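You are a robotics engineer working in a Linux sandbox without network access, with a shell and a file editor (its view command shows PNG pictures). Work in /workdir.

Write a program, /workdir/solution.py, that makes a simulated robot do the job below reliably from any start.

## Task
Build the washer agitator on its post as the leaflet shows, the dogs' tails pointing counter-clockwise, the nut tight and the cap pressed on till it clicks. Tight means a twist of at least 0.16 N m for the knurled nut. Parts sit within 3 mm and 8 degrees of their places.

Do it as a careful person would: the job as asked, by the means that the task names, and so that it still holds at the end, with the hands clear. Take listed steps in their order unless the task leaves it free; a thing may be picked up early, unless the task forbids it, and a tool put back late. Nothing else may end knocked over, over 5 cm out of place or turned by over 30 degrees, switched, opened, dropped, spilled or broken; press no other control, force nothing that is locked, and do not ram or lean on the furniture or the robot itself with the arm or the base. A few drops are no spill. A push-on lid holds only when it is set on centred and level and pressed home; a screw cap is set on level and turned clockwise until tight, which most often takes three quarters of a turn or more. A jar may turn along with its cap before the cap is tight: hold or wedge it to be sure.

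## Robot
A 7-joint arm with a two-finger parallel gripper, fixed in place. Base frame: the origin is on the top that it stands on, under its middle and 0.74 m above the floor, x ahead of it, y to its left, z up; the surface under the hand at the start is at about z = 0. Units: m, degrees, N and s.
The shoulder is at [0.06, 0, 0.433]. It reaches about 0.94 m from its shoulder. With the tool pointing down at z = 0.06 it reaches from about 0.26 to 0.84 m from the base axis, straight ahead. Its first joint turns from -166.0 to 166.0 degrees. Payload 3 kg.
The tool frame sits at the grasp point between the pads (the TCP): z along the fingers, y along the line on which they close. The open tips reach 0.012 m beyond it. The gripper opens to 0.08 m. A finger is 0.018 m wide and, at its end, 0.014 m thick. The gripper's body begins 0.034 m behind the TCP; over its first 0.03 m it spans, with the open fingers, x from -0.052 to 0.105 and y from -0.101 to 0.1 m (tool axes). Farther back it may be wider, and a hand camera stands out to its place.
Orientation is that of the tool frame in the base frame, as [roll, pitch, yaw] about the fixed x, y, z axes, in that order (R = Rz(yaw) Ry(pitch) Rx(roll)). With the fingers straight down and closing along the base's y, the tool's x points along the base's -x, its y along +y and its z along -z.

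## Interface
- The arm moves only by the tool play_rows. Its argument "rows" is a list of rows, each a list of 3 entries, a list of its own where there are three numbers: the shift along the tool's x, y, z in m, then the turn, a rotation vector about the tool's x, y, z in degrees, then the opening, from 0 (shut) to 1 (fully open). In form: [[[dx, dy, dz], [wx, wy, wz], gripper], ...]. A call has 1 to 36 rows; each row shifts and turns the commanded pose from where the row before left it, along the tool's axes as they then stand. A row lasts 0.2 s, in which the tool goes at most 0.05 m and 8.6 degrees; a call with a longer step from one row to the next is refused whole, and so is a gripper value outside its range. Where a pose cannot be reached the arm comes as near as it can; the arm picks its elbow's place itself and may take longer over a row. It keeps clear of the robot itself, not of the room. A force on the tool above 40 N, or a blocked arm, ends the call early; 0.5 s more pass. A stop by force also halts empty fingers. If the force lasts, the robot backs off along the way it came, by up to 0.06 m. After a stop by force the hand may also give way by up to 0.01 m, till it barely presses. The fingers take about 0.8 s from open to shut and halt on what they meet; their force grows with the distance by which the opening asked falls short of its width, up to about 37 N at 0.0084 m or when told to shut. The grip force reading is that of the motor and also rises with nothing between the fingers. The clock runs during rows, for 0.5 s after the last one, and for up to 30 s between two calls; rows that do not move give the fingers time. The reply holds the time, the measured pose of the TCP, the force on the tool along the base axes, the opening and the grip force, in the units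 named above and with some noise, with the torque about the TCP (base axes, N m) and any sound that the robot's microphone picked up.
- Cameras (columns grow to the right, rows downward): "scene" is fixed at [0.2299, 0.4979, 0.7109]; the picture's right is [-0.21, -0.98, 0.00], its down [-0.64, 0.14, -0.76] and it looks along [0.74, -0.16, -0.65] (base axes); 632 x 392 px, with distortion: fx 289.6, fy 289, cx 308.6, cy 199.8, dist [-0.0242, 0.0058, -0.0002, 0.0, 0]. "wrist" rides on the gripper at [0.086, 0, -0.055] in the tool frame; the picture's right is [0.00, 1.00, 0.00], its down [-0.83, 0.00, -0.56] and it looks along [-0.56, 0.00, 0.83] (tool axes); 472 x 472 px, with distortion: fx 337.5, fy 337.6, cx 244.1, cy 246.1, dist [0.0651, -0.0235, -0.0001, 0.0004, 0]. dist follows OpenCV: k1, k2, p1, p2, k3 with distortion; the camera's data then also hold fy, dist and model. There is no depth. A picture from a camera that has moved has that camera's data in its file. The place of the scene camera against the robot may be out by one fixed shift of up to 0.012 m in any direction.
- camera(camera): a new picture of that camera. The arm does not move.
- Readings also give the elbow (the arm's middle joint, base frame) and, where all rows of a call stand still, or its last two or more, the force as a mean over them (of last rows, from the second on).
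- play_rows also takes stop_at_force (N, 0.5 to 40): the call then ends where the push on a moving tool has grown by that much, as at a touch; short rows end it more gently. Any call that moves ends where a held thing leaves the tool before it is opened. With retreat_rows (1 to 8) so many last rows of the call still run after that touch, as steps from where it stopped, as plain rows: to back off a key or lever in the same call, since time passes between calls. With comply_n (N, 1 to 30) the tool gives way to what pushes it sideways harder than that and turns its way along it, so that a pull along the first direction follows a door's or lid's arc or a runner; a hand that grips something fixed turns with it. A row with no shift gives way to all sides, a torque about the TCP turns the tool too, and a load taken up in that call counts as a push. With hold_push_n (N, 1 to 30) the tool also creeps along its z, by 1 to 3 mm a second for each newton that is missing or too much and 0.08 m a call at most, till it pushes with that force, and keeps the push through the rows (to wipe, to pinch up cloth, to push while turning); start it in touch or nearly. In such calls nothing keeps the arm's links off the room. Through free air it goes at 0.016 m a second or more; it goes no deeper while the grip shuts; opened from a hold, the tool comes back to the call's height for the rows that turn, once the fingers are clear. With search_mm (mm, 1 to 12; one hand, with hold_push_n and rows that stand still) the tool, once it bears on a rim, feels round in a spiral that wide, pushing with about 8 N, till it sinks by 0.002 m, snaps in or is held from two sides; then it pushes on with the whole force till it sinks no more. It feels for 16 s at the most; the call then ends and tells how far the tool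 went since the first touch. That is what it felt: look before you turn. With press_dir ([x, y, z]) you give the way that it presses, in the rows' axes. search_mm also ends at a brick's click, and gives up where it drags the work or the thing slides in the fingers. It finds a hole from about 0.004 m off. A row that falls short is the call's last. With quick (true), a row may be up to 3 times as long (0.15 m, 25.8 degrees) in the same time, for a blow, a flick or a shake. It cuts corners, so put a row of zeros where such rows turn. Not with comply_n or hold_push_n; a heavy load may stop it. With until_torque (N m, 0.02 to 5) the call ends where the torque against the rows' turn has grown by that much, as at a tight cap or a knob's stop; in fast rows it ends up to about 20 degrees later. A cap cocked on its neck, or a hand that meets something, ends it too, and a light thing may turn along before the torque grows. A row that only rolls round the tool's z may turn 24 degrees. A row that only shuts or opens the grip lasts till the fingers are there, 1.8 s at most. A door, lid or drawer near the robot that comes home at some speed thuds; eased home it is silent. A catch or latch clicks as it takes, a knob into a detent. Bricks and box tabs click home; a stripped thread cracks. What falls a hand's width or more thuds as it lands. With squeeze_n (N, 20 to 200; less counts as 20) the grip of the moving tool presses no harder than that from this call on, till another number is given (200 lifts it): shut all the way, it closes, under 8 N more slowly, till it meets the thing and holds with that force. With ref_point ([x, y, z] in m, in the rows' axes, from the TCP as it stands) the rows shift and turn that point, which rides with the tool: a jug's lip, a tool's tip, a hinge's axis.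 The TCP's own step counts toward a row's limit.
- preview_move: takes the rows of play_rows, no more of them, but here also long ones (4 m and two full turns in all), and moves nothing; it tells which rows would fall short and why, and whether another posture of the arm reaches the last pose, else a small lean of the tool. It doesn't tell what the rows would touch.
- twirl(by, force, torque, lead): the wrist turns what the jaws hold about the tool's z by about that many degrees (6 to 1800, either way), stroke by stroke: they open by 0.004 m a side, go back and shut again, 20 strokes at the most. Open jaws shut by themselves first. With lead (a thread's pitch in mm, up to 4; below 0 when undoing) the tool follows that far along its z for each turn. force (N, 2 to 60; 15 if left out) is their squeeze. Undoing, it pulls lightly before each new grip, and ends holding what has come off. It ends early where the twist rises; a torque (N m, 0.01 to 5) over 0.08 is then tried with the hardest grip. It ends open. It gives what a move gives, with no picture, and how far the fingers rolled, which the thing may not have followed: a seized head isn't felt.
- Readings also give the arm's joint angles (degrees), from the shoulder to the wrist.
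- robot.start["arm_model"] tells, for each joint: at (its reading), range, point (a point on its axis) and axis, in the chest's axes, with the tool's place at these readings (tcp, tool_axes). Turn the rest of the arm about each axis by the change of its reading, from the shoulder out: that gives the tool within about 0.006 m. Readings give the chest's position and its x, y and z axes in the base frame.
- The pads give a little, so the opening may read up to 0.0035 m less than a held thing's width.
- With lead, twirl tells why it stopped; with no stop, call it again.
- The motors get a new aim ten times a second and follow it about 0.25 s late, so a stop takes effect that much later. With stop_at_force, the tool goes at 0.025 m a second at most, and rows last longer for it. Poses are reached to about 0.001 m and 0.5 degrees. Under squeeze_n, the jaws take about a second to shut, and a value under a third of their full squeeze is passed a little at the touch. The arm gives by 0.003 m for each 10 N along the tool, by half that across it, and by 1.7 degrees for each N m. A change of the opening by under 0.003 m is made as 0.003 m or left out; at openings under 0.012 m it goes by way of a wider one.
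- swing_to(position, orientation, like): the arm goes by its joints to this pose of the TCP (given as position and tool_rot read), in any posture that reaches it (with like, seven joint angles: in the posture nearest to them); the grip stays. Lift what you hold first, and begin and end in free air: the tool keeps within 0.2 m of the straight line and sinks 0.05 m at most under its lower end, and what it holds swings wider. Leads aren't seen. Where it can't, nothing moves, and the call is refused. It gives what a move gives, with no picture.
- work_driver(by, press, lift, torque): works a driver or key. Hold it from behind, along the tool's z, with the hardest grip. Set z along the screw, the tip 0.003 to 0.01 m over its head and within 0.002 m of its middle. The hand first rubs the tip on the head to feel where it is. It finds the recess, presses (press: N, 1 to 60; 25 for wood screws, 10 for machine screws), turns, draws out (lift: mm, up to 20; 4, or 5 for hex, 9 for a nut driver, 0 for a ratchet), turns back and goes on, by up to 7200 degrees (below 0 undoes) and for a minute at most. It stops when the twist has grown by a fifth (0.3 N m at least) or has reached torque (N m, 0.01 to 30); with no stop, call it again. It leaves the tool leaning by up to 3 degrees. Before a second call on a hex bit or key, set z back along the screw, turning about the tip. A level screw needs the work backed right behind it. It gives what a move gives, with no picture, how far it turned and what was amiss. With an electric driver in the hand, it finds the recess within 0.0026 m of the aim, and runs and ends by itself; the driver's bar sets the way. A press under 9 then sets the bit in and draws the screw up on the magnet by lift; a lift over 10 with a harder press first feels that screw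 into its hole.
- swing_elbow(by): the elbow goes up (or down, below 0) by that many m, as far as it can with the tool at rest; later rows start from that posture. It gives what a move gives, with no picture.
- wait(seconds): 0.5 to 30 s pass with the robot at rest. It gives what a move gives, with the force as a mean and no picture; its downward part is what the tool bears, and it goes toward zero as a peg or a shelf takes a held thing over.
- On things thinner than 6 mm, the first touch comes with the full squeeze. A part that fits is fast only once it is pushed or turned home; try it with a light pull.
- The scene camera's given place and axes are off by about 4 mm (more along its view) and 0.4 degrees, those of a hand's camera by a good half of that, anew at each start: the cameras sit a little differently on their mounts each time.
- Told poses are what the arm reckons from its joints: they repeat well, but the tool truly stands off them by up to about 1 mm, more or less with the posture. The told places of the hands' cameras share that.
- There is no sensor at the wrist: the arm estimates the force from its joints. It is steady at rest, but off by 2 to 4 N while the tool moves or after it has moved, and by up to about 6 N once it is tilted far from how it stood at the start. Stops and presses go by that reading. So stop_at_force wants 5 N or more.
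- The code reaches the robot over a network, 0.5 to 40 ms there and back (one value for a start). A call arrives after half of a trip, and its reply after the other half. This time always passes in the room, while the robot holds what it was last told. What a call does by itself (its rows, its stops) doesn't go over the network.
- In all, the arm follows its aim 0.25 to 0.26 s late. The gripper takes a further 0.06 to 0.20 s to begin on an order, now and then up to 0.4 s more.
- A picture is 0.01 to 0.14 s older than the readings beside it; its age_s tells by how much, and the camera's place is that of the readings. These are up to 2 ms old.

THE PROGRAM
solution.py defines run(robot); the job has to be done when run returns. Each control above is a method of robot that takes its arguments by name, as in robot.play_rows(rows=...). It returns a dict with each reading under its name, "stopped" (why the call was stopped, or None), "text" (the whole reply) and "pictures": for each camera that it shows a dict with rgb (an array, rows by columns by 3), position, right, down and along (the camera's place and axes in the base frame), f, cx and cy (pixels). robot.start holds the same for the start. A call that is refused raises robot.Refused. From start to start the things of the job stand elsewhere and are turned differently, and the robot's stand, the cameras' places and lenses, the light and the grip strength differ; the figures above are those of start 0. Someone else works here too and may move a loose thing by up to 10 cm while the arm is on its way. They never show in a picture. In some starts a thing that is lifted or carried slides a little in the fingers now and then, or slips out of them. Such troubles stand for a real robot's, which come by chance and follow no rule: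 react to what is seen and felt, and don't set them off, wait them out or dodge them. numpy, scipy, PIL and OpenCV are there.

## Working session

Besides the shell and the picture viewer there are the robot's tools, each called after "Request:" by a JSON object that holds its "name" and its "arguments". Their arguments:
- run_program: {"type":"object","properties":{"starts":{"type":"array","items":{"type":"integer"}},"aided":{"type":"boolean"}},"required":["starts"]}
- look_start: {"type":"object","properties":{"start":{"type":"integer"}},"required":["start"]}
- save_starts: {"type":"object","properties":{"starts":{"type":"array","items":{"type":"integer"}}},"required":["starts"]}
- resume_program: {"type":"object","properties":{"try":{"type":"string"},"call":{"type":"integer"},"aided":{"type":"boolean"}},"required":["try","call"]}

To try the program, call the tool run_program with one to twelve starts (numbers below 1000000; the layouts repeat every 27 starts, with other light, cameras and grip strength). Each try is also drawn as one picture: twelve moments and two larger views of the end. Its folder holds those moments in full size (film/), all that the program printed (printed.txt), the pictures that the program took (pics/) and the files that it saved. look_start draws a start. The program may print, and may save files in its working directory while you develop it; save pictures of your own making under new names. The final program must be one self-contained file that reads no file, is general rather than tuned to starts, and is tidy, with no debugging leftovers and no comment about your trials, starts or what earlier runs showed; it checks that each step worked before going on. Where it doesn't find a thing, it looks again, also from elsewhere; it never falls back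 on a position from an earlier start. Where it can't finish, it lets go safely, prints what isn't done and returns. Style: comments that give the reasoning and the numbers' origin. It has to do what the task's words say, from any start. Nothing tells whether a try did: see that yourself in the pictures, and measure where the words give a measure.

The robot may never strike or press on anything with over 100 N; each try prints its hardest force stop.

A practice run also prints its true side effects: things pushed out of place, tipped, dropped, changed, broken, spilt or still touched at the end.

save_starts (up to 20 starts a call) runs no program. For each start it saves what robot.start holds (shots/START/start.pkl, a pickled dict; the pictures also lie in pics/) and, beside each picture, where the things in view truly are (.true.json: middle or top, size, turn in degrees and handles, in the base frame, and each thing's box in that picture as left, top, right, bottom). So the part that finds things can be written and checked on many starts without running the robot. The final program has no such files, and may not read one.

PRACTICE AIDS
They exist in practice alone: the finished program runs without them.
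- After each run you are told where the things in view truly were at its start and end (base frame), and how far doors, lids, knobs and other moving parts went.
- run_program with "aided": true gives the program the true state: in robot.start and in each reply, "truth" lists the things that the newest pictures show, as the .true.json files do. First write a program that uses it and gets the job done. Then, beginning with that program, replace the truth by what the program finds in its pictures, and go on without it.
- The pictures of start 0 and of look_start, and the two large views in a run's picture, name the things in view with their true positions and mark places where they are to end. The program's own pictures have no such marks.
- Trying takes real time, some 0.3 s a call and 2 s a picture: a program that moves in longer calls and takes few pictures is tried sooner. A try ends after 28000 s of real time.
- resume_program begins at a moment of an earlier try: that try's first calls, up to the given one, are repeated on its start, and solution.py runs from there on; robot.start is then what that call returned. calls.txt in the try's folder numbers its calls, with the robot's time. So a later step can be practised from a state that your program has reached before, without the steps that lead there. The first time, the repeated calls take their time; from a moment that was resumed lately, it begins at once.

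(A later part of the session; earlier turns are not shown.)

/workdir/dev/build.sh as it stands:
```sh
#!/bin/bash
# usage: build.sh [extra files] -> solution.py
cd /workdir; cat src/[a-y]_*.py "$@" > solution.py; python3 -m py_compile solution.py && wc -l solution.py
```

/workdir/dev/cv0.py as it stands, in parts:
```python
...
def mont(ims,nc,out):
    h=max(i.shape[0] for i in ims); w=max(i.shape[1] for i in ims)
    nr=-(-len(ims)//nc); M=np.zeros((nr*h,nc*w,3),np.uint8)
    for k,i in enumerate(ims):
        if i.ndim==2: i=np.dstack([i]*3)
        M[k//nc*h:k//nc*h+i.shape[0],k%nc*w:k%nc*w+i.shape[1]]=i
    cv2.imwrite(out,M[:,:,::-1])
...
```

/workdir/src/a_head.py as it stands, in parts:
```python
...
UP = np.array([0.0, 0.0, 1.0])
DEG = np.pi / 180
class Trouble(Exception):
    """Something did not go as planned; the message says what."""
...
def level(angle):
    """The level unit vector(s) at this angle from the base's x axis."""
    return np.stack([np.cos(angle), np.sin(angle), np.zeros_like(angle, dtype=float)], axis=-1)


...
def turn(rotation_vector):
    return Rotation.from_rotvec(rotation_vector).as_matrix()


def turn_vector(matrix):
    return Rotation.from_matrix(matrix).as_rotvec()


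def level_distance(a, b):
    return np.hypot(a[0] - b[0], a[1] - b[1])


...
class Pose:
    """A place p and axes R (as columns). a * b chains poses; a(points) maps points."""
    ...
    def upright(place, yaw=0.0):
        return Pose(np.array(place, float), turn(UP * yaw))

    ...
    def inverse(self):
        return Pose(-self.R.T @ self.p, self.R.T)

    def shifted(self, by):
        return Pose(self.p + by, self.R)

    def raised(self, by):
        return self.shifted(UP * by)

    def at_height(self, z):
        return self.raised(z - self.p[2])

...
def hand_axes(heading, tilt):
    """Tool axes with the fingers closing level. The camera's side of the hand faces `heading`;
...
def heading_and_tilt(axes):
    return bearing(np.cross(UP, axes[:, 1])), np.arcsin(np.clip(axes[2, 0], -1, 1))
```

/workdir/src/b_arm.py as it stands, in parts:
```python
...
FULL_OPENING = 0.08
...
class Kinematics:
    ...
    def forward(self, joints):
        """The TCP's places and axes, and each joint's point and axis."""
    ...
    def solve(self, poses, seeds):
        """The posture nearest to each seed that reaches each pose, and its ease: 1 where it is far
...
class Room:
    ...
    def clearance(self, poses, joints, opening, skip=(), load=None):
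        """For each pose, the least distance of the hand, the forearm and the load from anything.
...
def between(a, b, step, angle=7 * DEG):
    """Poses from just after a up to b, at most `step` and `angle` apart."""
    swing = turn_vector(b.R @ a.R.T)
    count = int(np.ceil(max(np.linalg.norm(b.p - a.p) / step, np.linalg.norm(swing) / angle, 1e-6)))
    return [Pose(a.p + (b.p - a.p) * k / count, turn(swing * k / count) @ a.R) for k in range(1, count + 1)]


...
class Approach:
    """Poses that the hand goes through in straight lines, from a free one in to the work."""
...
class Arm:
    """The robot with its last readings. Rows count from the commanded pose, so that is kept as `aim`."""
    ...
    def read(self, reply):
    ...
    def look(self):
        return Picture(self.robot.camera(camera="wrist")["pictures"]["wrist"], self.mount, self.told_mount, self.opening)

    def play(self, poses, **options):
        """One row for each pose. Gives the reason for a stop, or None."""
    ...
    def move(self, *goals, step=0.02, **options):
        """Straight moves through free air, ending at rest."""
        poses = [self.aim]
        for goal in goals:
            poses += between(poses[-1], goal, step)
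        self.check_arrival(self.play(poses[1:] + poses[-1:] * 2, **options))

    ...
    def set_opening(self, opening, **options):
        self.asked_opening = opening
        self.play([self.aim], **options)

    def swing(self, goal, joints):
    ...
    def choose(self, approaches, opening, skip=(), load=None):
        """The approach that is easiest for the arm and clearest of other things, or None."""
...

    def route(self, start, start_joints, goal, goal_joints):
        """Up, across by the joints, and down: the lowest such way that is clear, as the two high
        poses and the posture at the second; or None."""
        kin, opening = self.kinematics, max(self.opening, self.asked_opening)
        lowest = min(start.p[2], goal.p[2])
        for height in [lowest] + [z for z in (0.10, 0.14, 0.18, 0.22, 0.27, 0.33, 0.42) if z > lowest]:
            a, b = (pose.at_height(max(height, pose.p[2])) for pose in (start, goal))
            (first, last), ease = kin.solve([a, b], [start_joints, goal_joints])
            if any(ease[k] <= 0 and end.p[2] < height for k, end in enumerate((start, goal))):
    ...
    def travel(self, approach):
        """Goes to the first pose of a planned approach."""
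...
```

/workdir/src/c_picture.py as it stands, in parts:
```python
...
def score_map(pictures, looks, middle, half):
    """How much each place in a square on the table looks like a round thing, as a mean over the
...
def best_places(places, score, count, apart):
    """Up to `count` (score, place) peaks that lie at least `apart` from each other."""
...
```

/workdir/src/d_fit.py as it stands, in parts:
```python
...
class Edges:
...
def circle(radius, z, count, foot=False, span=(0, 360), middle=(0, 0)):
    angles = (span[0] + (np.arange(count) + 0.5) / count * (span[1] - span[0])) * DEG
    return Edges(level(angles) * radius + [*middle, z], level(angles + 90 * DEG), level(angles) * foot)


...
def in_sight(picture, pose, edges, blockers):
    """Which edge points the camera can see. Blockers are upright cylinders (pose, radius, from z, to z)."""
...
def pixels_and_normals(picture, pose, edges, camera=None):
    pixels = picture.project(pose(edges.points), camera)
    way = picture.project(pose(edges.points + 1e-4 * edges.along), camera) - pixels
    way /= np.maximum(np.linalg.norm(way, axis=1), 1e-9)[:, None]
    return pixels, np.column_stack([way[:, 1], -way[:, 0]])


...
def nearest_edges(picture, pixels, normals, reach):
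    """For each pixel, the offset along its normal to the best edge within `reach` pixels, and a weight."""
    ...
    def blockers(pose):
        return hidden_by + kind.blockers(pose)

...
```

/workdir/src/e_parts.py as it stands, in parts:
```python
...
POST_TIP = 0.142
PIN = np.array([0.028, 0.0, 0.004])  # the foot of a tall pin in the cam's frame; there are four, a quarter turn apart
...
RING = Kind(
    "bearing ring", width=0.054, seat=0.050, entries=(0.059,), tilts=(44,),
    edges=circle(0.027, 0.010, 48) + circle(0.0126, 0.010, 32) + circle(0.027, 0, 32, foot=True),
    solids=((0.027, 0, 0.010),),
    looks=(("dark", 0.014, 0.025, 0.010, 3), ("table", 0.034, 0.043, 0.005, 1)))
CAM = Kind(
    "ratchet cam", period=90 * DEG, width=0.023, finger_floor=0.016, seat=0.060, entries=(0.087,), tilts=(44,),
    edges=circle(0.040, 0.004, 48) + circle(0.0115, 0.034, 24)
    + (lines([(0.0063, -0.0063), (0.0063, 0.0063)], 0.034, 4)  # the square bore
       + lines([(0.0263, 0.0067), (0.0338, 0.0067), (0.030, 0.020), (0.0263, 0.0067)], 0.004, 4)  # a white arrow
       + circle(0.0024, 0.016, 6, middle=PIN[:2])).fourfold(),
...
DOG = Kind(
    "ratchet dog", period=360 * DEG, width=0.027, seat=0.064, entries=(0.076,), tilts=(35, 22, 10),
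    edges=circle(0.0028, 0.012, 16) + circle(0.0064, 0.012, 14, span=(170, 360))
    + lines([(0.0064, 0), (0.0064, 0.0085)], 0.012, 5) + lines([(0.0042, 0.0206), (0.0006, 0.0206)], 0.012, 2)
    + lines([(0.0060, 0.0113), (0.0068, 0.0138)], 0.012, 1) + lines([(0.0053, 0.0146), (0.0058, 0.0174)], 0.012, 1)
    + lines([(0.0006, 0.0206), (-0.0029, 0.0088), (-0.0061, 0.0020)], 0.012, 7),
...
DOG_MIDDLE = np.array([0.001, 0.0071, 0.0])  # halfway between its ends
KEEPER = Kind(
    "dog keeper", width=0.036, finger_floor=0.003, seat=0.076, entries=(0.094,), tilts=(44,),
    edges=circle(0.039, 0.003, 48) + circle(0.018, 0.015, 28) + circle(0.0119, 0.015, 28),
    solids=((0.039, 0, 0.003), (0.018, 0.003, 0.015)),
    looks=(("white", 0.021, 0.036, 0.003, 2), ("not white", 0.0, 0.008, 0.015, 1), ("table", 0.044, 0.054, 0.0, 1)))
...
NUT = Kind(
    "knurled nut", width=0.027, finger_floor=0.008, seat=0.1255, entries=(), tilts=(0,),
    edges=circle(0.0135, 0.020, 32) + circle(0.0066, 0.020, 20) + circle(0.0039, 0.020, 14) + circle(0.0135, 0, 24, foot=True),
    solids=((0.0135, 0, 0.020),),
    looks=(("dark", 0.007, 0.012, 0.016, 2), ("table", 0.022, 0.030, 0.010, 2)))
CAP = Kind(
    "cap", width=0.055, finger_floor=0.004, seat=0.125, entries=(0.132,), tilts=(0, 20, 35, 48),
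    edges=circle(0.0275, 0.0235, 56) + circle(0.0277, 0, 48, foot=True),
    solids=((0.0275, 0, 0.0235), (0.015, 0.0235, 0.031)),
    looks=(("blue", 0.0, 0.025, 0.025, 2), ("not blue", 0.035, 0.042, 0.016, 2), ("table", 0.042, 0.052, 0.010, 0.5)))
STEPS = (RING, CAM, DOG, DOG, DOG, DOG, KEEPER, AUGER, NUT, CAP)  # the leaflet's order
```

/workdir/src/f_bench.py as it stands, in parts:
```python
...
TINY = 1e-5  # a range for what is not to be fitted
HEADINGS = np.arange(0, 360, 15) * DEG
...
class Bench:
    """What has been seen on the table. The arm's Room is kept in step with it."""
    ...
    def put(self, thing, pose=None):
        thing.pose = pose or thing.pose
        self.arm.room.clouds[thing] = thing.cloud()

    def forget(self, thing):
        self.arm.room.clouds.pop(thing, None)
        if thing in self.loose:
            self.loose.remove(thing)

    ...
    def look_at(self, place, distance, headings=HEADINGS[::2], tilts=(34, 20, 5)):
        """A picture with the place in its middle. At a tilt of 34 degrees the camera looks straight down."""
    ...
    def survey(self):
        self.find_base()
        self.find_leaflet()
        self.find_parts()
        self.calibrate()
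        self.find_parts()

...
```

```bash
cd /workdir; cat > src/g_job.py <<'EOF'


# ---------------------------------------------------------------------------------------------
# The job
# ---------------------------------------------------------------------------------------------

STAND_OFF = 0.07  # this far back along the fingers, a part lies in the middle of the hand camera's picture


def grip_on(kind, heading, tilt):
    """The tool's pose in a part's frame, with the fingers' lowest corner 2 mm over what lies under them."""
    corner = 0.009 * abs(np.sin(tilt)) + 0.012 * np.cos(tilt)
    middle = DOG_MIDDLE if kind is DOG else np.zeros(3)
    # With the TCP 2 mm short of the bore, a tilted hand's body passes the post with more room.
    short = 0.002 * level(heading) * (kind in (RING, CAM, KEEPER))
    return Pose(middle - short + UP * (kind.finger_floor + 0.002 + corner), hand_axes(heading, tilt))


def backed(pose, by=STAND_OFF):
    return pose.shifted(-by * pose.R[:, 2])


def jaw_room(kind):
    return min(kind.width + 0.018, FULL_OPENING)


class Job:
    def __init__(self, robot):
        self.arm = Arm(robot)
        self.bench = Bench(self.arm)
        self.part = None  # the part in the hand
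        self.held = None  # its pose in the tool frame

    def run(self):
        self.bench.survey()
        for kind in STEPS:
            self.install(kind)

    def install(self, kind):
        self.fetch(kind)
        self.set_on()

    # Places

    def seats(self, kind):
        """The poses that a part of this kind may end in."""
        bench = self.bench
        if kind is DOG:
            cam = next(thing for thing in bench.stack if thing.kind is CAM)
            pins = [cam.pose * Pose.upright([0, 0, 0], k * 90 * DEG) * Pose.upright(PIN) for k in range(4)]
            return [pin for pin in pins if all(level_distance(pin.p, thing.pose.p) > 0.01 for thing in bench.stack)]
        yaws = np.arange(4) * 90 * DEG if kind is CAM else HEADINGS
        return [bench.base.pose * Pose.upright(UP * kind.seat, yaw) for yaw in yaws]

    def plan_setting(self, kind, grip):
        """The best way to bring a part, gripped like this, over one of its seats and down onto it."""
        bench, approaches = self.bench, []
        for seat in self.seats(kind):
            over = seat.raised(0.025) if kind is DOG else seat.at_height(POST_TIP + 0.012)
            approaches.append(Approach([over * grip, seat * grip, backed(seat * grip)], label=seat))
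        return self.arm.choose(approaches, jaw_room(kind), skip=[bench.base, *bench.stack])

    # Picking

    def inspect(self, part):
        """Looks at a loose part from above and measures it."""
        bench, kind = self.bench, part.kind
        picture = bench.look_at(part.pose.p + UP * kind.height / 2, 0.26)
        _, place = best_places(*score_map([picture], kind.looks, part.pose.p, 0.03), 1, 0.03)[0]
        centre = DOG_MIDDLE * 0.7 if kind is DOG else np.zeros(3)
        frame = Pose.upright(place + UP * bench.base.pose.p[2])
        pose, match = locate(picture, kind, frame.shifted(-centre), (0.007, 0.007, TINY, TINY, TINY, kind.period / 2 + TINY),
                             [bench.base], frame)
        if match < 0.3:
            raise Trouble(f"the {kind.name} is not where it was")
        bench.put(part, pose)

    def plan_pick(self, part):
        kind, approaches = part.kind, []
        for rank, tilt in enumerate(kind.tilts):
            setting = self.plan_setting(kind, grip_on(kind, np.pi, tilt * DEG)) if kind is DOG else Approach([])
            if setting is None:
                continue
            for heading in [np.pi] if kind is DOG else HEADINGS:
                grip = grip_on(kind, heading, tilt * DEG)
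                approaches.append(Approach([backed(part.pose * grip), part.pose * grip], 0.3 * rank + setting.cost, label=grip))
        return self.arm.choose(approaches, jaw_room(kind), skip=[part])

    def fetch(self, kind):
        arm, bench = self.arm, self.bench
        part = min((thing for thing in bench.loose if thing.kind is kind), key=lambda thing: level_distance(thing.pose.p, bench.base.pose.p))
        self.inspect(part)
        approach = self.plan_pick(part)
        if approach is None:
            raise Trouble(f"there is no way to grip the {kind.name}")
        self.pick(part, approach)

    def pick(self, part, approach):
        arm, bench, kind, grip = self.arm, self.bench, part.kind, approach.label
        arm.set_opening(jaw_room(kind))
        arm.travel(approach)
        pose, match = locate(arm.look(), kind, part.pose, (0.004, 0.004, TINY, TINY, TINY, 12 * DEG if kind.period else TINY), [bench.base])
        if match < 0.3:
            raise Trouble(f"the {kind.name} is not where it was")
        bench.put(part, pose)
        arm.move(backed(pose * grip), backed(pose * grip, 0.035), step=0.015)
        arm.move(pose * grip, step=0.005, stop_at_force=8)
        arm.set_opening(0.0)
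        if abs(arm.opening - kind.width) > 0.005:
            raise Trouble(f"the fingers did not close on the {kind.name}")
        bench.forget(part)
        self.part, self.held = part, grip.inverse()
        arm.move(arm.aim.raised(0.012), backed(arm.aim.raised(0.012), 0.04), step=0.012)
        self.measure_held(arm.look())

    def measure_held(self, picture):
        """Finds the part in the hand again; it may have slid between the pads, or turned on them."""
        kind, tool = self.part.kind, picture.tool
        frame = Pose.upright(tool.p, heading_and_tilt(tool.R)[0])
        ranges = (0.004, 0.001, 0.004, 1 * DEG, 6 * DEG, 8 * DEG if kind.period else TINY)
        pose, match = locate(picture, kind, tool * self.held, ranges, [self.bench.base, *self.bench.stack], frame)
        if match < 0.3:
            raise Trouble(f"the {kind.name} is not seen in the hand")
        self.part.pose, self.held = pose, tool.inverse() * pose
        self.arm.load = (self.held, kind.radius, kind.height)

    # Setting

    def line_up(self, seat):
        """Measures the part and what it goes onto in one picture, so that the camera's and the arm's own
        errors drop out. Gives the seat as it is seen from here."""
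        bench, kind = self.bench, self.part.kind
        picture = self.arm.look()
        self.measure_held(picture)
        support = next(thing for thing in bench.stack if thing.kind is CAM) if kind is DOG else bench.base
        others = [thing for thing in (bench.base, *bench.stack, self.part) if thing is not support]
        pose, match = locate(picture, support.kind, support.pose, (0.002, 0.002, 0.001, TINY, TINY, 3 * DEG), others)
        return pose * support.pose.inverse() * seat if match > 0.4 else seat

    def tool_for(self, pose):
        """The tool's pose that puts the held part at this pose; a round part may keep its turn."""
        if not self.part.kind.period:
            pose = Pose.upright(pose.p, (self.arm.aim * self.held).yaw)
        return pose * self.held.inverse()

    def set_on(self):
        arm, bench, part, kind = self.arm, self.bench, self.part, self.part.kind
        approach = self.plan_setting(kind, self.held.inverse())
        if approach is None:
            raise Trouble(f"there is no way to bring the {kind.name} to its place")
        arm.travel(approach)
        seat = self.line_up(approach.label)
        arm.move(self.tool_for(seat.at_height((arm.aim * self.held).p[2])))
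        for entry in kind.entries:
            arm.move(self.tool_for(seat.at_height(entry + 0.004)), step=0.005, stop_at_force=6)
            seat = self.line_up(approach.label)
            arm.move(self.tool_for(seat.at_height(entry + 0.004)))
        if kind is NUT:
            self.screw_nut(seat)
        else:
            stopped = arm.play(between(arm.aim, self.tool_for(seat.raised(-0.002)), 0.004), stop_at_force=6)
            if (arm.pose * self.held).p[2] > seat.p[2] + 0.002:
                arm.play([arm.aim] * 4, hold_push_n=10 if kind is not CAP else 25, search_mm=3, press_dir=(arm.aim.R.T @ -UP).tolist())
            self.line_up(approach.label)
        arm.set_opening(min(kind.width + 0.008, FULL_OPENING))
        arm.load = None
        arm.move(backed(arm.aim), step=0.012)
        arm.set_opening(FULL_OPENING)
        pose, match = locate(arm.look(), kind, seat if kind.period else Pose.upright(seat.p), (0.003, 0.003, 0.004, TINY, TINY, 12 * DEG if kind.period else TINY), [bench.base, *bench.stack])
        bench.stack.append(part)
        bench.put(part, pose.at_height(seat.p[2]))
        self.part = None

    def screw_nut(self, seat):
        arm = self.arm
        arm.play(between(arm.aim, self.tool_for(seat.raised(0.005)), 0.003), stop_at_force=6)
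        for _ in range(4):
            arm.read(arm.robot.twirl(by=1800, force=20, torque=0.25, lead=1.25))
            arm.aim = arm.pose
            arm.look()
            if arm.reply["stopped"]:
                break


def run(robot):
    Job(robot).run()
EOF
cat > dev/rec.py <<'EOF'


# ---- development wrapper: records every reply ----
import pickle, time, traceback, os
np.set_printoptions(precision=4,suppress=True,linewidth=170)
LOG=[]
def note(*a):
    LOG.append(' '.join(str(x) for x in a))
def mm(v,d=1): return '['+' '.join(f'{x*1000:.{d}f}' for x in v)+']'
STD=('t','position','tool_rot','wrist_force','ft_torque','opening','grasp_force','joint angles','elbow','chest position','chest axes')
class Recorder:
    def __init__(self,robot):
        self._r=robot; self.start=robot.start; self.Refused=robot.Refused; self.log=[('start',{},robot.start)]
    def __getattr__(self,name):
        def call(**kw):
            try: r=getattr(self._r,name)(**kw)
            except self._r.Refused as e:
                self.log.append((name,kw,str(e))); note('REFUSED',name,e); raise
            self.log.append((name,kw,r))
            if name!='camera':
                extra=' | '.join(l for l in r['text'].split('\n') if l.split(':')[0] not in STD)
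                note(f"  #{len(self.log)-1} {name[:5]} {len(kw.get('rows',[]))}",{k:v for k,v in kw.items() if k not in('rows','position','orientation','like','press_dir')} or '',
                     f"t{r.get('t')} p{mm(r['position'])} F{r['wrist_force']} o{r['opening']*1000:.1f} g{r['grasp_force']}", np.round(r['joint angles']).astype(int).tolist() if name=='swing_to' else '',extra[:330])
            return r
        return call
_locate=locate
SHOTS=[]
def locate(picture,kind,guess,ranges,others=(),frame=None):
    pose,match=_locate(picture,kind,guess,ranges,others,frame)
    f=frame or guess
    note(f" L{len(SHOTS)} #{len(REC.log)-1} {kind.name[-6:]} m{match:.2f} p{mm(pose.p)} yaw{pose.yaw/DEG:.1f} lean{pose.lean/DEG:.1f} d{mm((pose.p-guess.p)@f.R)} r{(turn_vector(pose.R@guess.R.T)@f.R/DEG).round(1)}")
    sh=kind.edges[in_sight(picture,pose,kind.edges,[b for t in others for b in t.kind.blockers(t.pose)]+kind.blockers(pose))]
    im=cv2.resize(picture.rgb.astype(np.uint8),None,fx=2,fy=2,interpolation=cv2.INTER_CUBIC)
    if len(sh.points):
        px,n=pixels_and_normals(picture,pose,sh); off,w=nearest_edges(picture,px,n,2)
        for p,o,ww in zip(px,off,w):
            cv2.circle(im,tuple(np.round(((p+0.5)*2-0.5)*4).astype(int).tolist()),6,(0,255,0) if (abs(o)<1 and ww>0.1) else (255,0,0),-1,cv2.LINE_AA,2)
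        c=(px.max(0)+px.min(0)); h=int(max(60,(px.max(0)-px.min(0)).max()*1.25))
        im=cv2.getRectSubPix(im,(2*h,2*h),(float(c[0]),float(c[1])))
    im=cv2.resize(im,(400,400),interpolation=cv2.INTER_AREA); cv2.putText(im,f'L{len(SHOTS)} #{len(REC.log)-1} {match:.2f}',(4,18),0,0.6,(255,0,255),2)
    SHOTS.append(cv2.imencode('.jpg',im[:,:,::-1],[1,92])[1])
    return pose,match
def traced(cls,name):
    f=getattr(cls,name)
    def g(self,*a,**k):
        note(f'{name}',*[getattr(x,'name',None) or getattr(getattr(x,'kind',None),'name','') for x in a])
        try: return f(self,*a,**k)
        except Trouble as e:
            note(f'TROUBLE in {name}: {e}'); raise
    setattr(cls,name,g)
for _n in ('install','inspect','pick','set_on','screw_nut','relocate','recover','press_cap'):
    if 'Job' in globals() and hasattr(Job,_n): traced(Job,_n)
_run=run
def run(robot):
    r=Recorder(robot); globals()['REC']=r; t=time.time()
    try: _run(r)
    except Exception: print(traceback.format_exc()[-500:]); note(traceback.format_exc())
    finally:
        if not os.environ.get('REPLAY'): pickle.dump(r.log,open('log.pkl','wb'))
        pickle.dump(SHOTS,open('shots.pkl','wb')); open('notes.txt','w').write('\n'.join(LOG)+'\n')
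        print('calls',len(r.log),'real',round(time.time()-t),'cpu',round(time.process_time()))
EOF
cat > dev/sh.py <<'EOF'
import sys,glob,pickle,cv2
from cv0 import mont
d=sys.argv[1] if '/' in sys.argv[1] else sorted(glob.glob(f'/workdir/runs/{sys.argv[1]}*'))[-1]; S=pickle.load(open(d+'/shots.pkl','rb'))
ks=[]
for a in sys.argv[2:]:
    ks+=list(range(int(a.split('-')[0]),int(a.split('-')[1])+1)) if '-' in a else [int(a)]
ims=[cv2.imdecode(S[k],1)[:,:,::-1] for k in ks if k<len(S)]
if len(ims)>8: ims=[cv2.resize(i,(300,300),interpolation=cv2.INTER_AREA) for i in ims]
mont(ims,min(len(ims),4 if len(ims)<=8 else 5),'/workdir/tmp/m.png')
EOF
dev/build.sh dev/rec.py
```

```text
1228 solution.py
```

Request:
{"name": "run_program", "arguments": {"starts": [1], "aided": true}}

```text
start 1: the program ran to its end; ended at 118 s after 82 calls; force stops 0; side effects: agitator dog is still touched; picture: runs/015_start1/film.png
truly, at the start (base frame, m): bearing ring middle [0.779, 0.159, 0.005], turned 9.0 degrees; ratchet cam middle [0.505, 0.199, 0.017], turned -9.0 degrees; ratchet dog middle [0.887, 0.116, 0.006], turned 137.0 degrees; ratchet dog middle [0.728, 0.096, 0.006], turned -177.0 degrees; ratchet dog middle [0.831, 0.047, 0.006], turned 39.0 degrees; ratchet dog middle [0.725, -0.052, 0.006], turned -120.0 degrees; dog keeper middle [0.597, -0.145, 0.008], turned 66.0 degrees; spiral auger middle [0.378, 0.007, 0.041], turned -111.0 degrees; knurled nut middle [0.696, 0.0, 0.01], turned 126.0 degrees; agitator cap middle [0.38, 0.219, 0.016], turned -161.0 degrees; leaflet middle [0.565, -0.328, 0.133], turned -178.0 degrees
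truly, at the end (base frame, m): ratchet cam middle [0.54, 0.031, 0.077], turned 0.0 degrees; ratchet dog middle [0.887, 0.116, 0.006], turned 137.0 degrees; ratchet dog middle [0.541, 0.024, 0.39], turned 2.0 degrees; ratchet dog middle [0.831, 0.047, 0.006], turned 39.0 degrees; ratchet dog middle [0.725, -0.052, 0.006], turned -120.0 degrees; dog keeper middle [0.597, -0.145, 0.008], turned 66.0 degrees; spiral auger middle [0.378, 0.007, 0.041], turned -111.0 degrees; knurled nut middle [0.696, 0.0, 0.01], turned 126.0 degrees; agitator cap middle [0.38, 0.219, 0.016], turned -161.0 degrees
ne 1214, in g
    try: return f(self,*a,**k)
                ~^^^^^^^^^^^^^
  File "solution.py", line 1022, in install
    self.set_on()
    ~~~~~~~~~~~^^
  File "solution.py", line 1214, in g
    try: return f(self,*a,**k)
                ~^^^^^^^^^^^^^
  File "solution.py", line 1132, in set_on
    arm.travel(approach)
    ~~~~~~~~~~^^^^^^^^^^
  File "solution.py", line 414, in travel
    raise Trouble("there is no clear way for the arm")
<run_path>.Trouble: there is no clear way for the arm

calls 83 real 76 cpu 13
```

```bash
cd /workdir; sed -n '/^install/,$p' runs/015_start1/notes.txt | grep -v '^  File\|^    ' | cut -c1-330; cd dev; python3 sh.py 015 3-22
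```

```text
install bearing ring
inspect bearing ring
  #24 swing 0  t39.3 p[779.4 120.3 165.3] F[1.0, -0.3, 0.3] o80.1 g0.0 [3, 53, 0, 80, 43, 54, 65] 
 L3 #25 g ring m0.72 p[779.0 158.2 0.6] yaw0.0 lean0.0 d[0.1 0.1 0.0] r[ 0. -0.  0.]
pick bearing ring 
  #26 play_ 1  t40.4 p[779.4 120.1 165.3] F[1.1, -0.3, 0.4] o72.1 g0.1  mean force: [0.96, -0.27, 0.35] | joints allow a turn about the tool's z of: [60.0, -310.0]
  #27 swing 0  t41.5 p[779.3 107.6 67.6] F[1.0, -0.1, 0.5] o72.1 g0.1 [0, 68, 0, 68, 55, 59, 54] 
 L4 #28 g ring m0.94 p[778.7 157.7 0.6] yaw-0.0 lean0.0 d[-0.3 -0.6 0.0] r[ 0. -0. -0.]
  #29 play_ 6  t43.2 p[778.5 131.4 42.3] F[1.7, -1.8, 0.2] o72.1 g0.0  mean force: [1.87, -1.67, 0.25] | joints allow a turn about the tool's z of: [60.0, -290.0]
  #30 play_ 10 {'stop_at_force': 8} t45.8 p[779.1 155.3 17.3] F[0.3, -0.4, 0.3] o72.1 g0.0  mean force: [0.5, -0.32, 0.32] | joints allow a turn about the tool's z of: [60.0, -290.0]
  #31 play_ 1  t47.4 p[779.2 155.3 17.5] F[0.4, -0.6, 0.5] o52.5 g39.4  mean force: [0.38, -0.51, 0.46] | joints allow a turn about the tool's z of: [60.0, -290.0]
  #32 play_ 7  t49.3 p[778.7 127.9 57.5] F[2.5, -1.0, 0.3] o52.5 g38.8  mean force: [2.25, -0.76, 0.21] | joints allow a turn about the tool's z of: [60.0, -300.0]
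 L5 #33 g ring m0.92 p[778.6 130.5 40.9] yaw-0.1 lean0.6 d[1.3 1.1 0.3] r[ 0.2 -0.5  0. ]
set_on
  #34 play_ 11  t52.4 p[778.2 128.3 219.3] F[1.0, -0.2, 0.7] o52.5 g38.9  mean force: [1.31, -0.62, 0.69] | joints allow a turn about the tool's z of: [60.0, -310.0]
  #35 swing 0  t54.5 p[544.0 30.6 220.0] F[0.2, 1.3, -0.4] o52.5 g39.0 [4, 33, -1, 104, 2, 87, 1] 
  #36 play_ 5  t56.0 p[543.3 30.3 170.6] F[-0.5, 0.0, 0.3] o52.5 g38.8  mean force: [-0.16, -0.02, 0.22] | joints allow a turn about the tool's z of: [150.0, -250.0]
 L6 #37 g ring m0.61 p[540.3 29.9 153.8] yaw89.9 lean1.5 d[0.0 -0.3 -0.1] r[-0.  -1.6 -0. ]
 L7 #37 base m0.88 p[540.5 29.5 0.7] yaw0.2 lean0.0 d[-0.2 0.0 0.1] r[ 0.  -0.   0.2]
  #38 play_ 3  t57.1 p[543.2 30.3 170.9] F[0.5, -0.4, 0.1] o52.5 g39.6  mean force: [0.57, -0.3, -0.15] | joints allow a turn about the tool's z of: [150.0, -250.0]
  #39 play_ 21 {'stop_at_force': 6} t61.8 p[542.9 30.8 79.5] F[-0.3, -1.6, 0.4] o52.5 g39.1  mean force: [-0.3, -1.51, 0.46] | joints allow a turn about the tool's z of: [150.0, -250.0]
 L8 #40 g ring m0.66 p[540.2 29.9 63.1] yaw89.9 lean0.7 d[0.1 0.1 0.4] r[ 0.  -0.7  0. ]
 L9 #40 base m0.94 p[540.5 29.3 0.8] yaw-0.1 lean0.0 d[-0.2 -0.2 0.2] r[-0.  -0.  -0.1]
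  #41 play_ 3  t63.0 p[542.4 29.7 79.1] F[0.3, -0.8, -1.1] o52.5 g39.1  mean force: [0.48, -0.54, -0.86] | joints allow a turn about the tool's z of: [150.0, -250.0]
  #42 play_ 4 {'stop_at_force': 6} t64.6 p[543.2 29.6 67.9] F[0.1, -1.2, 0.4] o52.5 g39.1  joints allow a turn about the tool's z of: [150.0, -240.0] | stopped in row 4: the force on the tool changed by as much as was asked; the commanded pose now lies on the row's line, as far along as the tool got
 L10 #43 g ring m0.81 p[540.7 29.1 50.9] yaw89.9 lean0.4 d[-0.0 0.2 -0.7] r[-0.1 -0.2  0. ]
 L11 #43 base m0.95 p[540.5 29.6 1.0] yaw-0.2 lean0.0 d[-0.2 0.1 0.4] r[ 0.  -0.  -0.2]
  #44 play_ 1  t65.5 p[542.2 30.0 67.9] F[1.1, -1.5, -0.4] o62.6 g0.1  mean force: [0.85, -1.35, -0.17] | joints allow a turn about the tool's z of: [150.0, -240.0]
  #45 play_ 8  t67.7 p[588.7 30.0 121.0] F[-0.5, 0.3, -0.8] o62.6 g0.1  mean force: [-0.39, 0.29, -0.65] | joints allow a turn about the tool's z of: [150.0, -240.0]
  #46 play_ 1  t69.0 p[588.7 30.0 120.9] F[-0.5, 0.3, -0.8] o80.1 g0.1  mean force: [-0.53, 0.32, -0.79] | joints allow a turn about the tool's z of: [150.0, -240.0]
 L12 #47 g ring m0.70 p[539.4 29.0 49.0] yaw0.0 lean0.0 d[-1.1 -0.3 -1.8] r[-0. -0.  0.]
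install ratchet cam
inspect ratchet cam
  #48 swing 0  t70.5 p[537.4 218.6 177.0] F[0.1, 0.1, -0.3] o80.1 g0.1 [25, 37, 1, 103, -3, 74, -3] 
 L13 #49 et cam m0.79 p[506.0 198.4 0.6] yaw-7.3 lean0.0 d[-0.2 0.2 0.0] r[ 0.  -0.  -7.3]
pick ratchet cam 
  #50 play_ 1  t71.8 p[537.3 217.5 177.1] F[0.7, -0.9, 0.0] o41.0 g0.0  mean force: [0.72, -1.01, 0.01] | joints allow a turn about the tool's z of: [160.0, -240.0]
  #51 swing 0  t73.1 p[553.0 217.7 83.3] F[1.3, 0.4, 0.4] o41.0 g0.0 [23, 57, 0, 83, 0, 84, 1] 
 L14 #52 et cam m0.86 p[505.5 198.3 0.6] yaw-8.9 lean0.0 d[-0.4 -0.2 0.0] r[-0.   0.  -1.6]
  #53 play_ 6  t74.8 p[529.7 207.9 58.6] F[-0.2, -0.5, -1.4] o41.0 g0.0  mean force: [-0.04, -0.4, -1.34] | joints allow a turn about the tool's z of: [140.0, -240.0]
  #54 play_ 9 {'stop_at_force': 8} t77.1 p[507.2 199.0 33.4] F[-1.6, 0.8, -0.6] o41.0 g0.0  mean force: [-1.33, 0.66, -0.69] | joints allow a turn about the tool's z of: [150.0, -240.0]
  #55 play_ 1  t78.2 p[507.3 199.0 33.5] F[-1.1, 0.6, -0.1] o21.8 g39.2  mean force: [-1.31, 0.64, -0.35] | joints allow a turn about the tool's z of: [150.0, -240.0]
  #56 play_ 8  t80.3 p[532.6 209.0 74.1] F[-0.3, -1.1, -2.0] o21.8 g39.0  mean force: [-0.29, -0.89, -1.86] | joints allow a turn about the tool's z of: [150.0, -240.0]
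 L15 #57 et cam m0.72 p[531.3 207.2 41.5] yaw-8.7 lean0.4 d[-0.4 1.1 0.3] r[0.4 0.1 0.3]
set_on
  #58 play_ 10  t83.2 p[532.4 208.7 220.3] F[0.9, 0.3, -2.5] o21.8 g38.9  mean force: [0.54, 0.12, -2.33] | joints allow a turn about the tool's z of: [150.0, -250.0]
  #59 swing 0  t84.4 p[542.0 30.6 220.4] F[0.2, 1.6, -1.7] o21.8 g39.1 [10, 31, 0, 107, -14, 84, -14] 
  #60 play_ 4  t85.7 p[541.6 31.1 186.6] F[-0.1, -1.5, -0.2] o21.8 g39.3  mean force: [0.34, -1.51, -0.33] | joints allow a turn about the tool's z of: [180.0, -220.0]
 L16 #61 et cam m0.62 p[540.4 29.4 153.2] yaw0.2 lean0.4 d[-0.2 -0.0 -0.9] r[-0.1  0.5  0. ]
 L17 #61 base m0.98 p[540.7 29.9 0.4] yaw0.0 lean0.0 d[-0.1 0.4 -0.2] r[ 0. -0.  0.]
  #62 play_ 3  t87.0 p[541.5 31.1 186.6] F[-0.1, -1.6, -0.3] o21.8 g39.2  mean force: [-0.12, -1.58, -0.3] | joints allow a turn about the tool's z of: [180.0, -220.0]
  #63 play_ 15 {'stop_at_force': 6} t90.5 p[541.6 31.8 124.1] F[0.3, 0.3, 1.1] o21.8 g38.8  mean force: [0.15, 0.36, 0.98] | joints allow a turn about the tool's z of: [180.0, -220.0]
 L18 #64 et cam m0.76 p[540.4 30.2 90.6] yaw0.2 lean0.8 d[-0.0 0.0 0.1] r[ 0.  -0.6 -0. ]
 L19 #64 base m0.90 p[540.7 30.0 0.5] yaw0.1 lean0.0 d[-0.1 0.5 -0.1] r[ 0.  -0.   0.1]
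  #65 play_ 3  t91.7 p[541.5 31.8 124.1] F[0.7, -0.8, -0.4] o21.8 g38.9  mean force: [0.69, -0.76, -0.39] | joints allow a turn about the tool's z of: [180.0, -220.0]
  #66 play_ 9 {'stop_at_force': 6} t94.3 p[541.6 32.0 93.5] F[0.0, 1.2, 0.8] o21.8 g39.2  joints allow a turn about the tool's z of: [170.0, -220.0] | stopped in row 9: the force on the tool changed by as much as was asked; the commanded pose now lies on the row's line, as far along as the tool got
 L20 #67 et cam m0.79 p[540.9 30.4 60.4] yaw0.2 lean0.2 d[0.0 0.0 0.2] r[ 0.1  0.2 -0. ]
 L21 #67 base m0.89 p[540.7 29.8 1.0] yaw-0.1 lean0.0 d[-0.1 0.3 0.4] r[ 0.  -0.  -0.1]
  #68 play_ 1  t95.4 p[540.7 32.1 93.4] F[0.9, -1.1, 0.7] o30.8 g0.1  mean force: [0.76, -0.46, 0.64] | joints allow a turn about the tool's z of: [170.0, -220.0]
  #69 play_ 8  t97.5 p[583.4 55.8 143.8] F[0.2, -2.3, -2.2] o30.8 g0.1  mean force: [-0.36, -1.81, -2.16] | joints allow a turn about the tool's z of: [170.0, -220.0]
  #70 play_ 1  t98.8 p[583.3 55.8 143.7] F[0.3, -2.4, -2.2] o79.7 g0.0  mean force: [0.23, -2.33, -2.13] | joints allow a turn about the tool's z of: [170.0, -220.0]
 L22 #71 et cam m0.77 p[539.9 30.1 59.3] yaw0.1 lean0.0 d[-0.7 0.1 -1.1] r[ 0.  -0.  -0.1]
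install ratchet dog
inspect ratchet dog
  #72 swing 0  t100.6 p[726.8 138.7 166.6] F[0.9, -1.1, -1.6] o79.7 g0.0 [19, 51, 1, 82, -36, 65, -50] 
 L23 #73 et dog m0.94 p[728.4 103.3 0.6] yaw-175.7 lean0.0 d[1.9 12.5 0.0] r[  -0.    -0.  -175.7]
pick ratchet dog 
  #74 play_ 1  t101.9 p[726.8 138.6 166.6] F[0.4, -0.9, -1.5] o44.7 g0.2  mean force: [0.42, -0.99, -1.51] | joints allow a turn about the tool's z of: [210.0, -170.0]
  #75 swing 0  t105.6 p[715.3 95.0 85.1] F[2.1, -0.1, -1.2] o44.7 g0.0 [8, 49, 0, 104, -4, 17, -173] 
 L24 #76 et dog m1.00 p[728.0 103.0 0.6] yaw-176.3 lean0.0 d[0.4 0.3 0.0] r[ 0.  -0.  -0.6]
  #77 play_ 6  t107.3 p[721.5 95.4 50.4] F[-0.4, -1.7, -0.4] o44.7 g0.0  mean force: [0.21, -1.4, -0.61] | joints allow a turn about the tool's z of: [330.0, -70.0]
  #78 play_ 10 {'stop_at_force': 8} t109.8 p[727.8 95.4 15.7] F[1.5, -2.2, 0.3] o44.7 g0.1  mean force: [1.55, -2.28, 0.28] | joints allow a turn about the tool's z of: [330.0, -70.0]
  #79 play_ 1  t110.9 p[727.8 95.4 15.7] F[1.5, -2.2, 0.4] o25.5 g39.0  mean force: [1.53, -2.25, 0.36] | joints allow a turn about the tool's z of: [330.0, -70.0]
  #80 play_ 7  t112.8 p[720.0 95.8 67.0] F[2.1, -0.5, -1.4] o25.5 g38.7  mean force: [2.07, -0.59, -1.34] | joints allow a turn about the tool's z of: [330.0, -70.0]
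 L25 #81 et dog m0.49 p[720.5 101.4 51.9] yaw-176.1 lean2.2 d[-0.4 0.2 0.4] r[ 0.  -1.8  0. ]
set_on
  #82 swing 0  t118.3 p[539.6 24.3 400.0] F[1.5, -0.7, -1.9] o25.5 g38.8 [4, -9, -1, 134, 0, 55, 0] 
TROUBLE in set_on: there is no clear way for the arm
TROUBLE in install: there is no clear way for the arm
Traceback (most recent call last):
<run_path>.Trouble: there is no clear way for the arm
```

```bash
cd /workdir; python3 - <<'EOF'
s=open('src/b_arm.py').read()
a=s.index('    def route(self')
s=s[:a]+'''    def route(self, goal, goal_joints):
        """Up, across by the joints, and down: the lowest such way that is clear, as the two high
        poses and the postures at them; or None."""
        kin, start, opening = self.kinematics, self.aim, max(self.opening, self.asked_opening)
        lowest = min(start.p[2], goal.p[2])
        for height in [lowest] + [z for z in (0.10, 0.14, 0.18, 0.22, 0.27, 0.33, 0.42) if z > lowest]:
            a, b = (pose.at_height(max(height, pose.p[2])) for pose in (start, goal))
            (first, last), ease = kin.solve([a, b], [self.joints, goal_joints])
            if any(ease[k] <= 0 and end.p[2] < height for k, end in enumerate((start, goal))):
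                continue
            joints = np.vstack([np.linspace(p, q, 2 + int(np.abs(p - q).max() / (3 * DEG)))
                                for p, q in ((self.joints, first), (first, last), (last, goal_joints))])
            places, axes = kin.forward(joints)[:2]
            poses = [Pose(p, R) for p, R in zip(places, axes)]
            gaps = np.minimum(self.room.clearance(poses, joints, opening, load=self.load), places[:, 2] - self.room.floor - 0.015)
            if self.load is not None:
                frame, radius, _ = self.load
                gaps = np.minimum(gaps, [(pose * frame).p[2] - radius * np.sin((pose * frame).lean) for pose in poses])
            # Either end may lie nearer to something than the way between should.
            gone = np.cumsum(np.r_[0, np.linalg.norm(np.diff(places, axis=0), axis=1)])
            wanted = np.minimum(gaps[0] + 0.1 * gone, gaps[-1] + 0.1 * (gone[-1] - gone)) - 0.004
            if np.all(gaps >= np.clip(wanted, 0.001, 0.025)):
                return a, b, first, last
        return None

    def swing_along(self, first, last, goal):
        """swing_to refuses a way that bulges by 0.2 m or sinks by 0.05 m, so a long one goes in halves."""
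        joints = np.linspace(first, last, 9)
        places, axes = self.kinematics.forward(joints)[:2]
        bulge = np.linalg.norm(places - np.linspace(places[0], places[-1], 9), axis=1).max()
        if bulge > 0.12 or places[:, 2].min() < places[[0, -1], 2].min() - 0.03:
            self.swing_along(first, joints[4], Pose(places[4], axes[4]))
            self.swing_along(joints[4], last, goal)
        else:
            self.swing(goal, last)

    def travel(self, approach):
        """Goes to the first pose of a planned approach; by way of the hub if there is no direct way."""
        goal = (approach.poses[0], approach.joints)
        direct = self.route(*goal)
        for pose, joints in [goal] if direct or self.hub is None else [self.hub, goal]:
            way = direct or self.route(pose, joints)
            if way is None:
                raise Trouble("there is no clear way for the arm")
            a, b, first, last = way
            if a.p[2] > self.aim.p[2]:
                self.move(a)
            self.swing_along(first, last, b)
            if b.p[2] > pose.p[2]:
                self.move(pose)
'''
open('src/b_arm.py','w').write(s)
s=open('dev/rec.py').read()
s=s.replace("'chest axes')","'chest axes','mean force',\"joints allow a turn about the tool's z of\")")
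s=s.replace("extra[:330]","extra.replace('the force on the tool changed by as much as was asked; the commanded pose now lies on the row\\'s line, as far along as the tool got','TOUCH')[:400]")
s=s.replace("print(traceback.format_exc()[-500:]); note(traceback.format_exc())","print(traceback.format_exc()[-200:]); note('\\n'.join(l for l in traceback.format_exc().split('\\n') if not l.startswith('    ') and ' in g' not in l))")
open('dev/rec.py','w').write(s)
EOF
dev/build.sh dev/rec.py
```

```text
1230 solution.py
```

Request:
{"name": "run_program", "arguments": {"starts": [1], "aided": true}}

```text
start 1: the program ran to its end; ended at 113 s after 79 calls; force stops 0; side effects: none; picture: runs/016_start1/film.png
truly, at the start (base frame, m): bearing ring middle [0.779, 0.159, 0.005], turned 9.0 degrees; ratchet cam middle [0.505, 0.199, 0.017], turned -9.0 degrees; ratchet dog middle [0.887, 0.116, 0.006], turned 137.0 degrees; ratchet dog middle [0.728, 0.096, 0.006], turned -177.0 degrees; ratchet dog middle [0.831, 0.047, 0.006], turned 39.0 degrees; ratchet dog middle [0.725, -0.052, 0.006], turned -120.0 degrees; dog keeper middle [0.597, -0.145, 0.008], turned 66.0 degrees; spiral auger middle [0.378, 0.007, 0.041], turned -111.0 degrees; knurled nut middle [0.696, 0.0, 0.01], turned 126.0 degrees; agitator cap middle [0.38, 0.219, 0.016], turned -161.0 degrees; leaflet middle [0.565, -0.328, 0.133], turned -178.0 degrees
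truly, at the end (base frame, m): ratchet cam middle [0.54, 0.03, 0.077], turned 0.0 degrees; ratchet dog middle [0.887, 0.116, 0.006], turned 137.0 degrees; ratchet dog middle [0.672, 0.103, 0.006], turned 160.0 degrees; ratchet dog middle [0.831, 0.047, 0.006], turned 39.0 degrees; dog keeper middle [0.597, -0.145, 0.008], turned 66.0 degrees; spiral auger middle [0.378, 0.007, 0.041], turned -111.0 degrees; knurled nut middle [0.696, 0.0, 0.01], turned 126.0 degrees; agitator cap middle [0.38, 0.219, 0.016], turned -161.0 degrees; leaflet middle [0.565, -0.328, 0.133], turned -178.0 degrees
            ~^^^^^^^^^^^^^
  File "solution.py", line 1093, in pick
    raise Trouble(f"the fingers did not close on the {kind.name}")
<run_path>.Trouble: the fingers did not close on the ratchet dog

calls 80 real 72 cpu 12
```

```bash
cd /workdir; sed -n '/^install ratchet dog/,$p' runs/016_start1/notes.txt | cut -c1-300; cd dev; python3 sh.py 015 5 6 8 12 15 16 22 25; cp ../tmp/m.png ../tmp/m2.png; python3 sh.py 016 23 24
```

```text
install ratchet dog
inspect ratchet dog
  #72 swing 0  t102.1 p[727.7 137.8 166.6] F[0.4, -0.6, -1.9] o79.7 g0.0 [18, 51, 1, 82, -37, 65, -50] 
 L23 #73 et dog m0.94 p[728.1 103.5 0.6] yaw-175.7 lean0.0 d[1.6 12.7 0.0] r[  -0.    -0.  -175.7]
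pick ratchet dog 
  #74 play_ 1  t103.4 p[727.8 137.8 166.6] F[0.7, -2.0, -1.8] o44.7 g0.2  
  #75 swing 0  t107.1 p[715.4 95.0 85.0] F[0.6, -1.0, -0.9] o44.7 g0.1 [7, 49, 1, 104, -4, 17, -172] 
 L24 #76 et dog m1.00 p[727.6 102.5 0.6] yaw-176.2 lean0.0 d[0.5 1.0 0.0] r[-0.  -0.  -0.6]
  #77 play_ 6  t108.8 p[720.8 95.3 50.3] F[1.6, -0.2, -0.4] o44.7 g0.3  
  #78 play_ 10 {'stop_at_force': 8} t111.3 p[727.3 94.8 15.6] F[1.8, -0.5, 0.8] o44.7 g0.1  
  #79 play_ 1  t112.9 p[727.3 94.8 15.6] F[1.8, -0.4, 0.7] o0.0 g27.3  
TROUBLE in pick: the fingers did not close on the ratchet dog
TROUBLE in install: the fingers did not close on the ratchet dog
Traceback (most recent call last):
  File "solution.py", line 1225, in run
  File "solution.py", line 1169, in run
  File "solution.py", line 1020, in run
  File "solution.py", line 1023, in install
  File "solution.py", line 1079, in fetch
  File "solution.py", line 1093, in pick
<run_path>.Trouble: the fingers did not close on the ratchet dog
```

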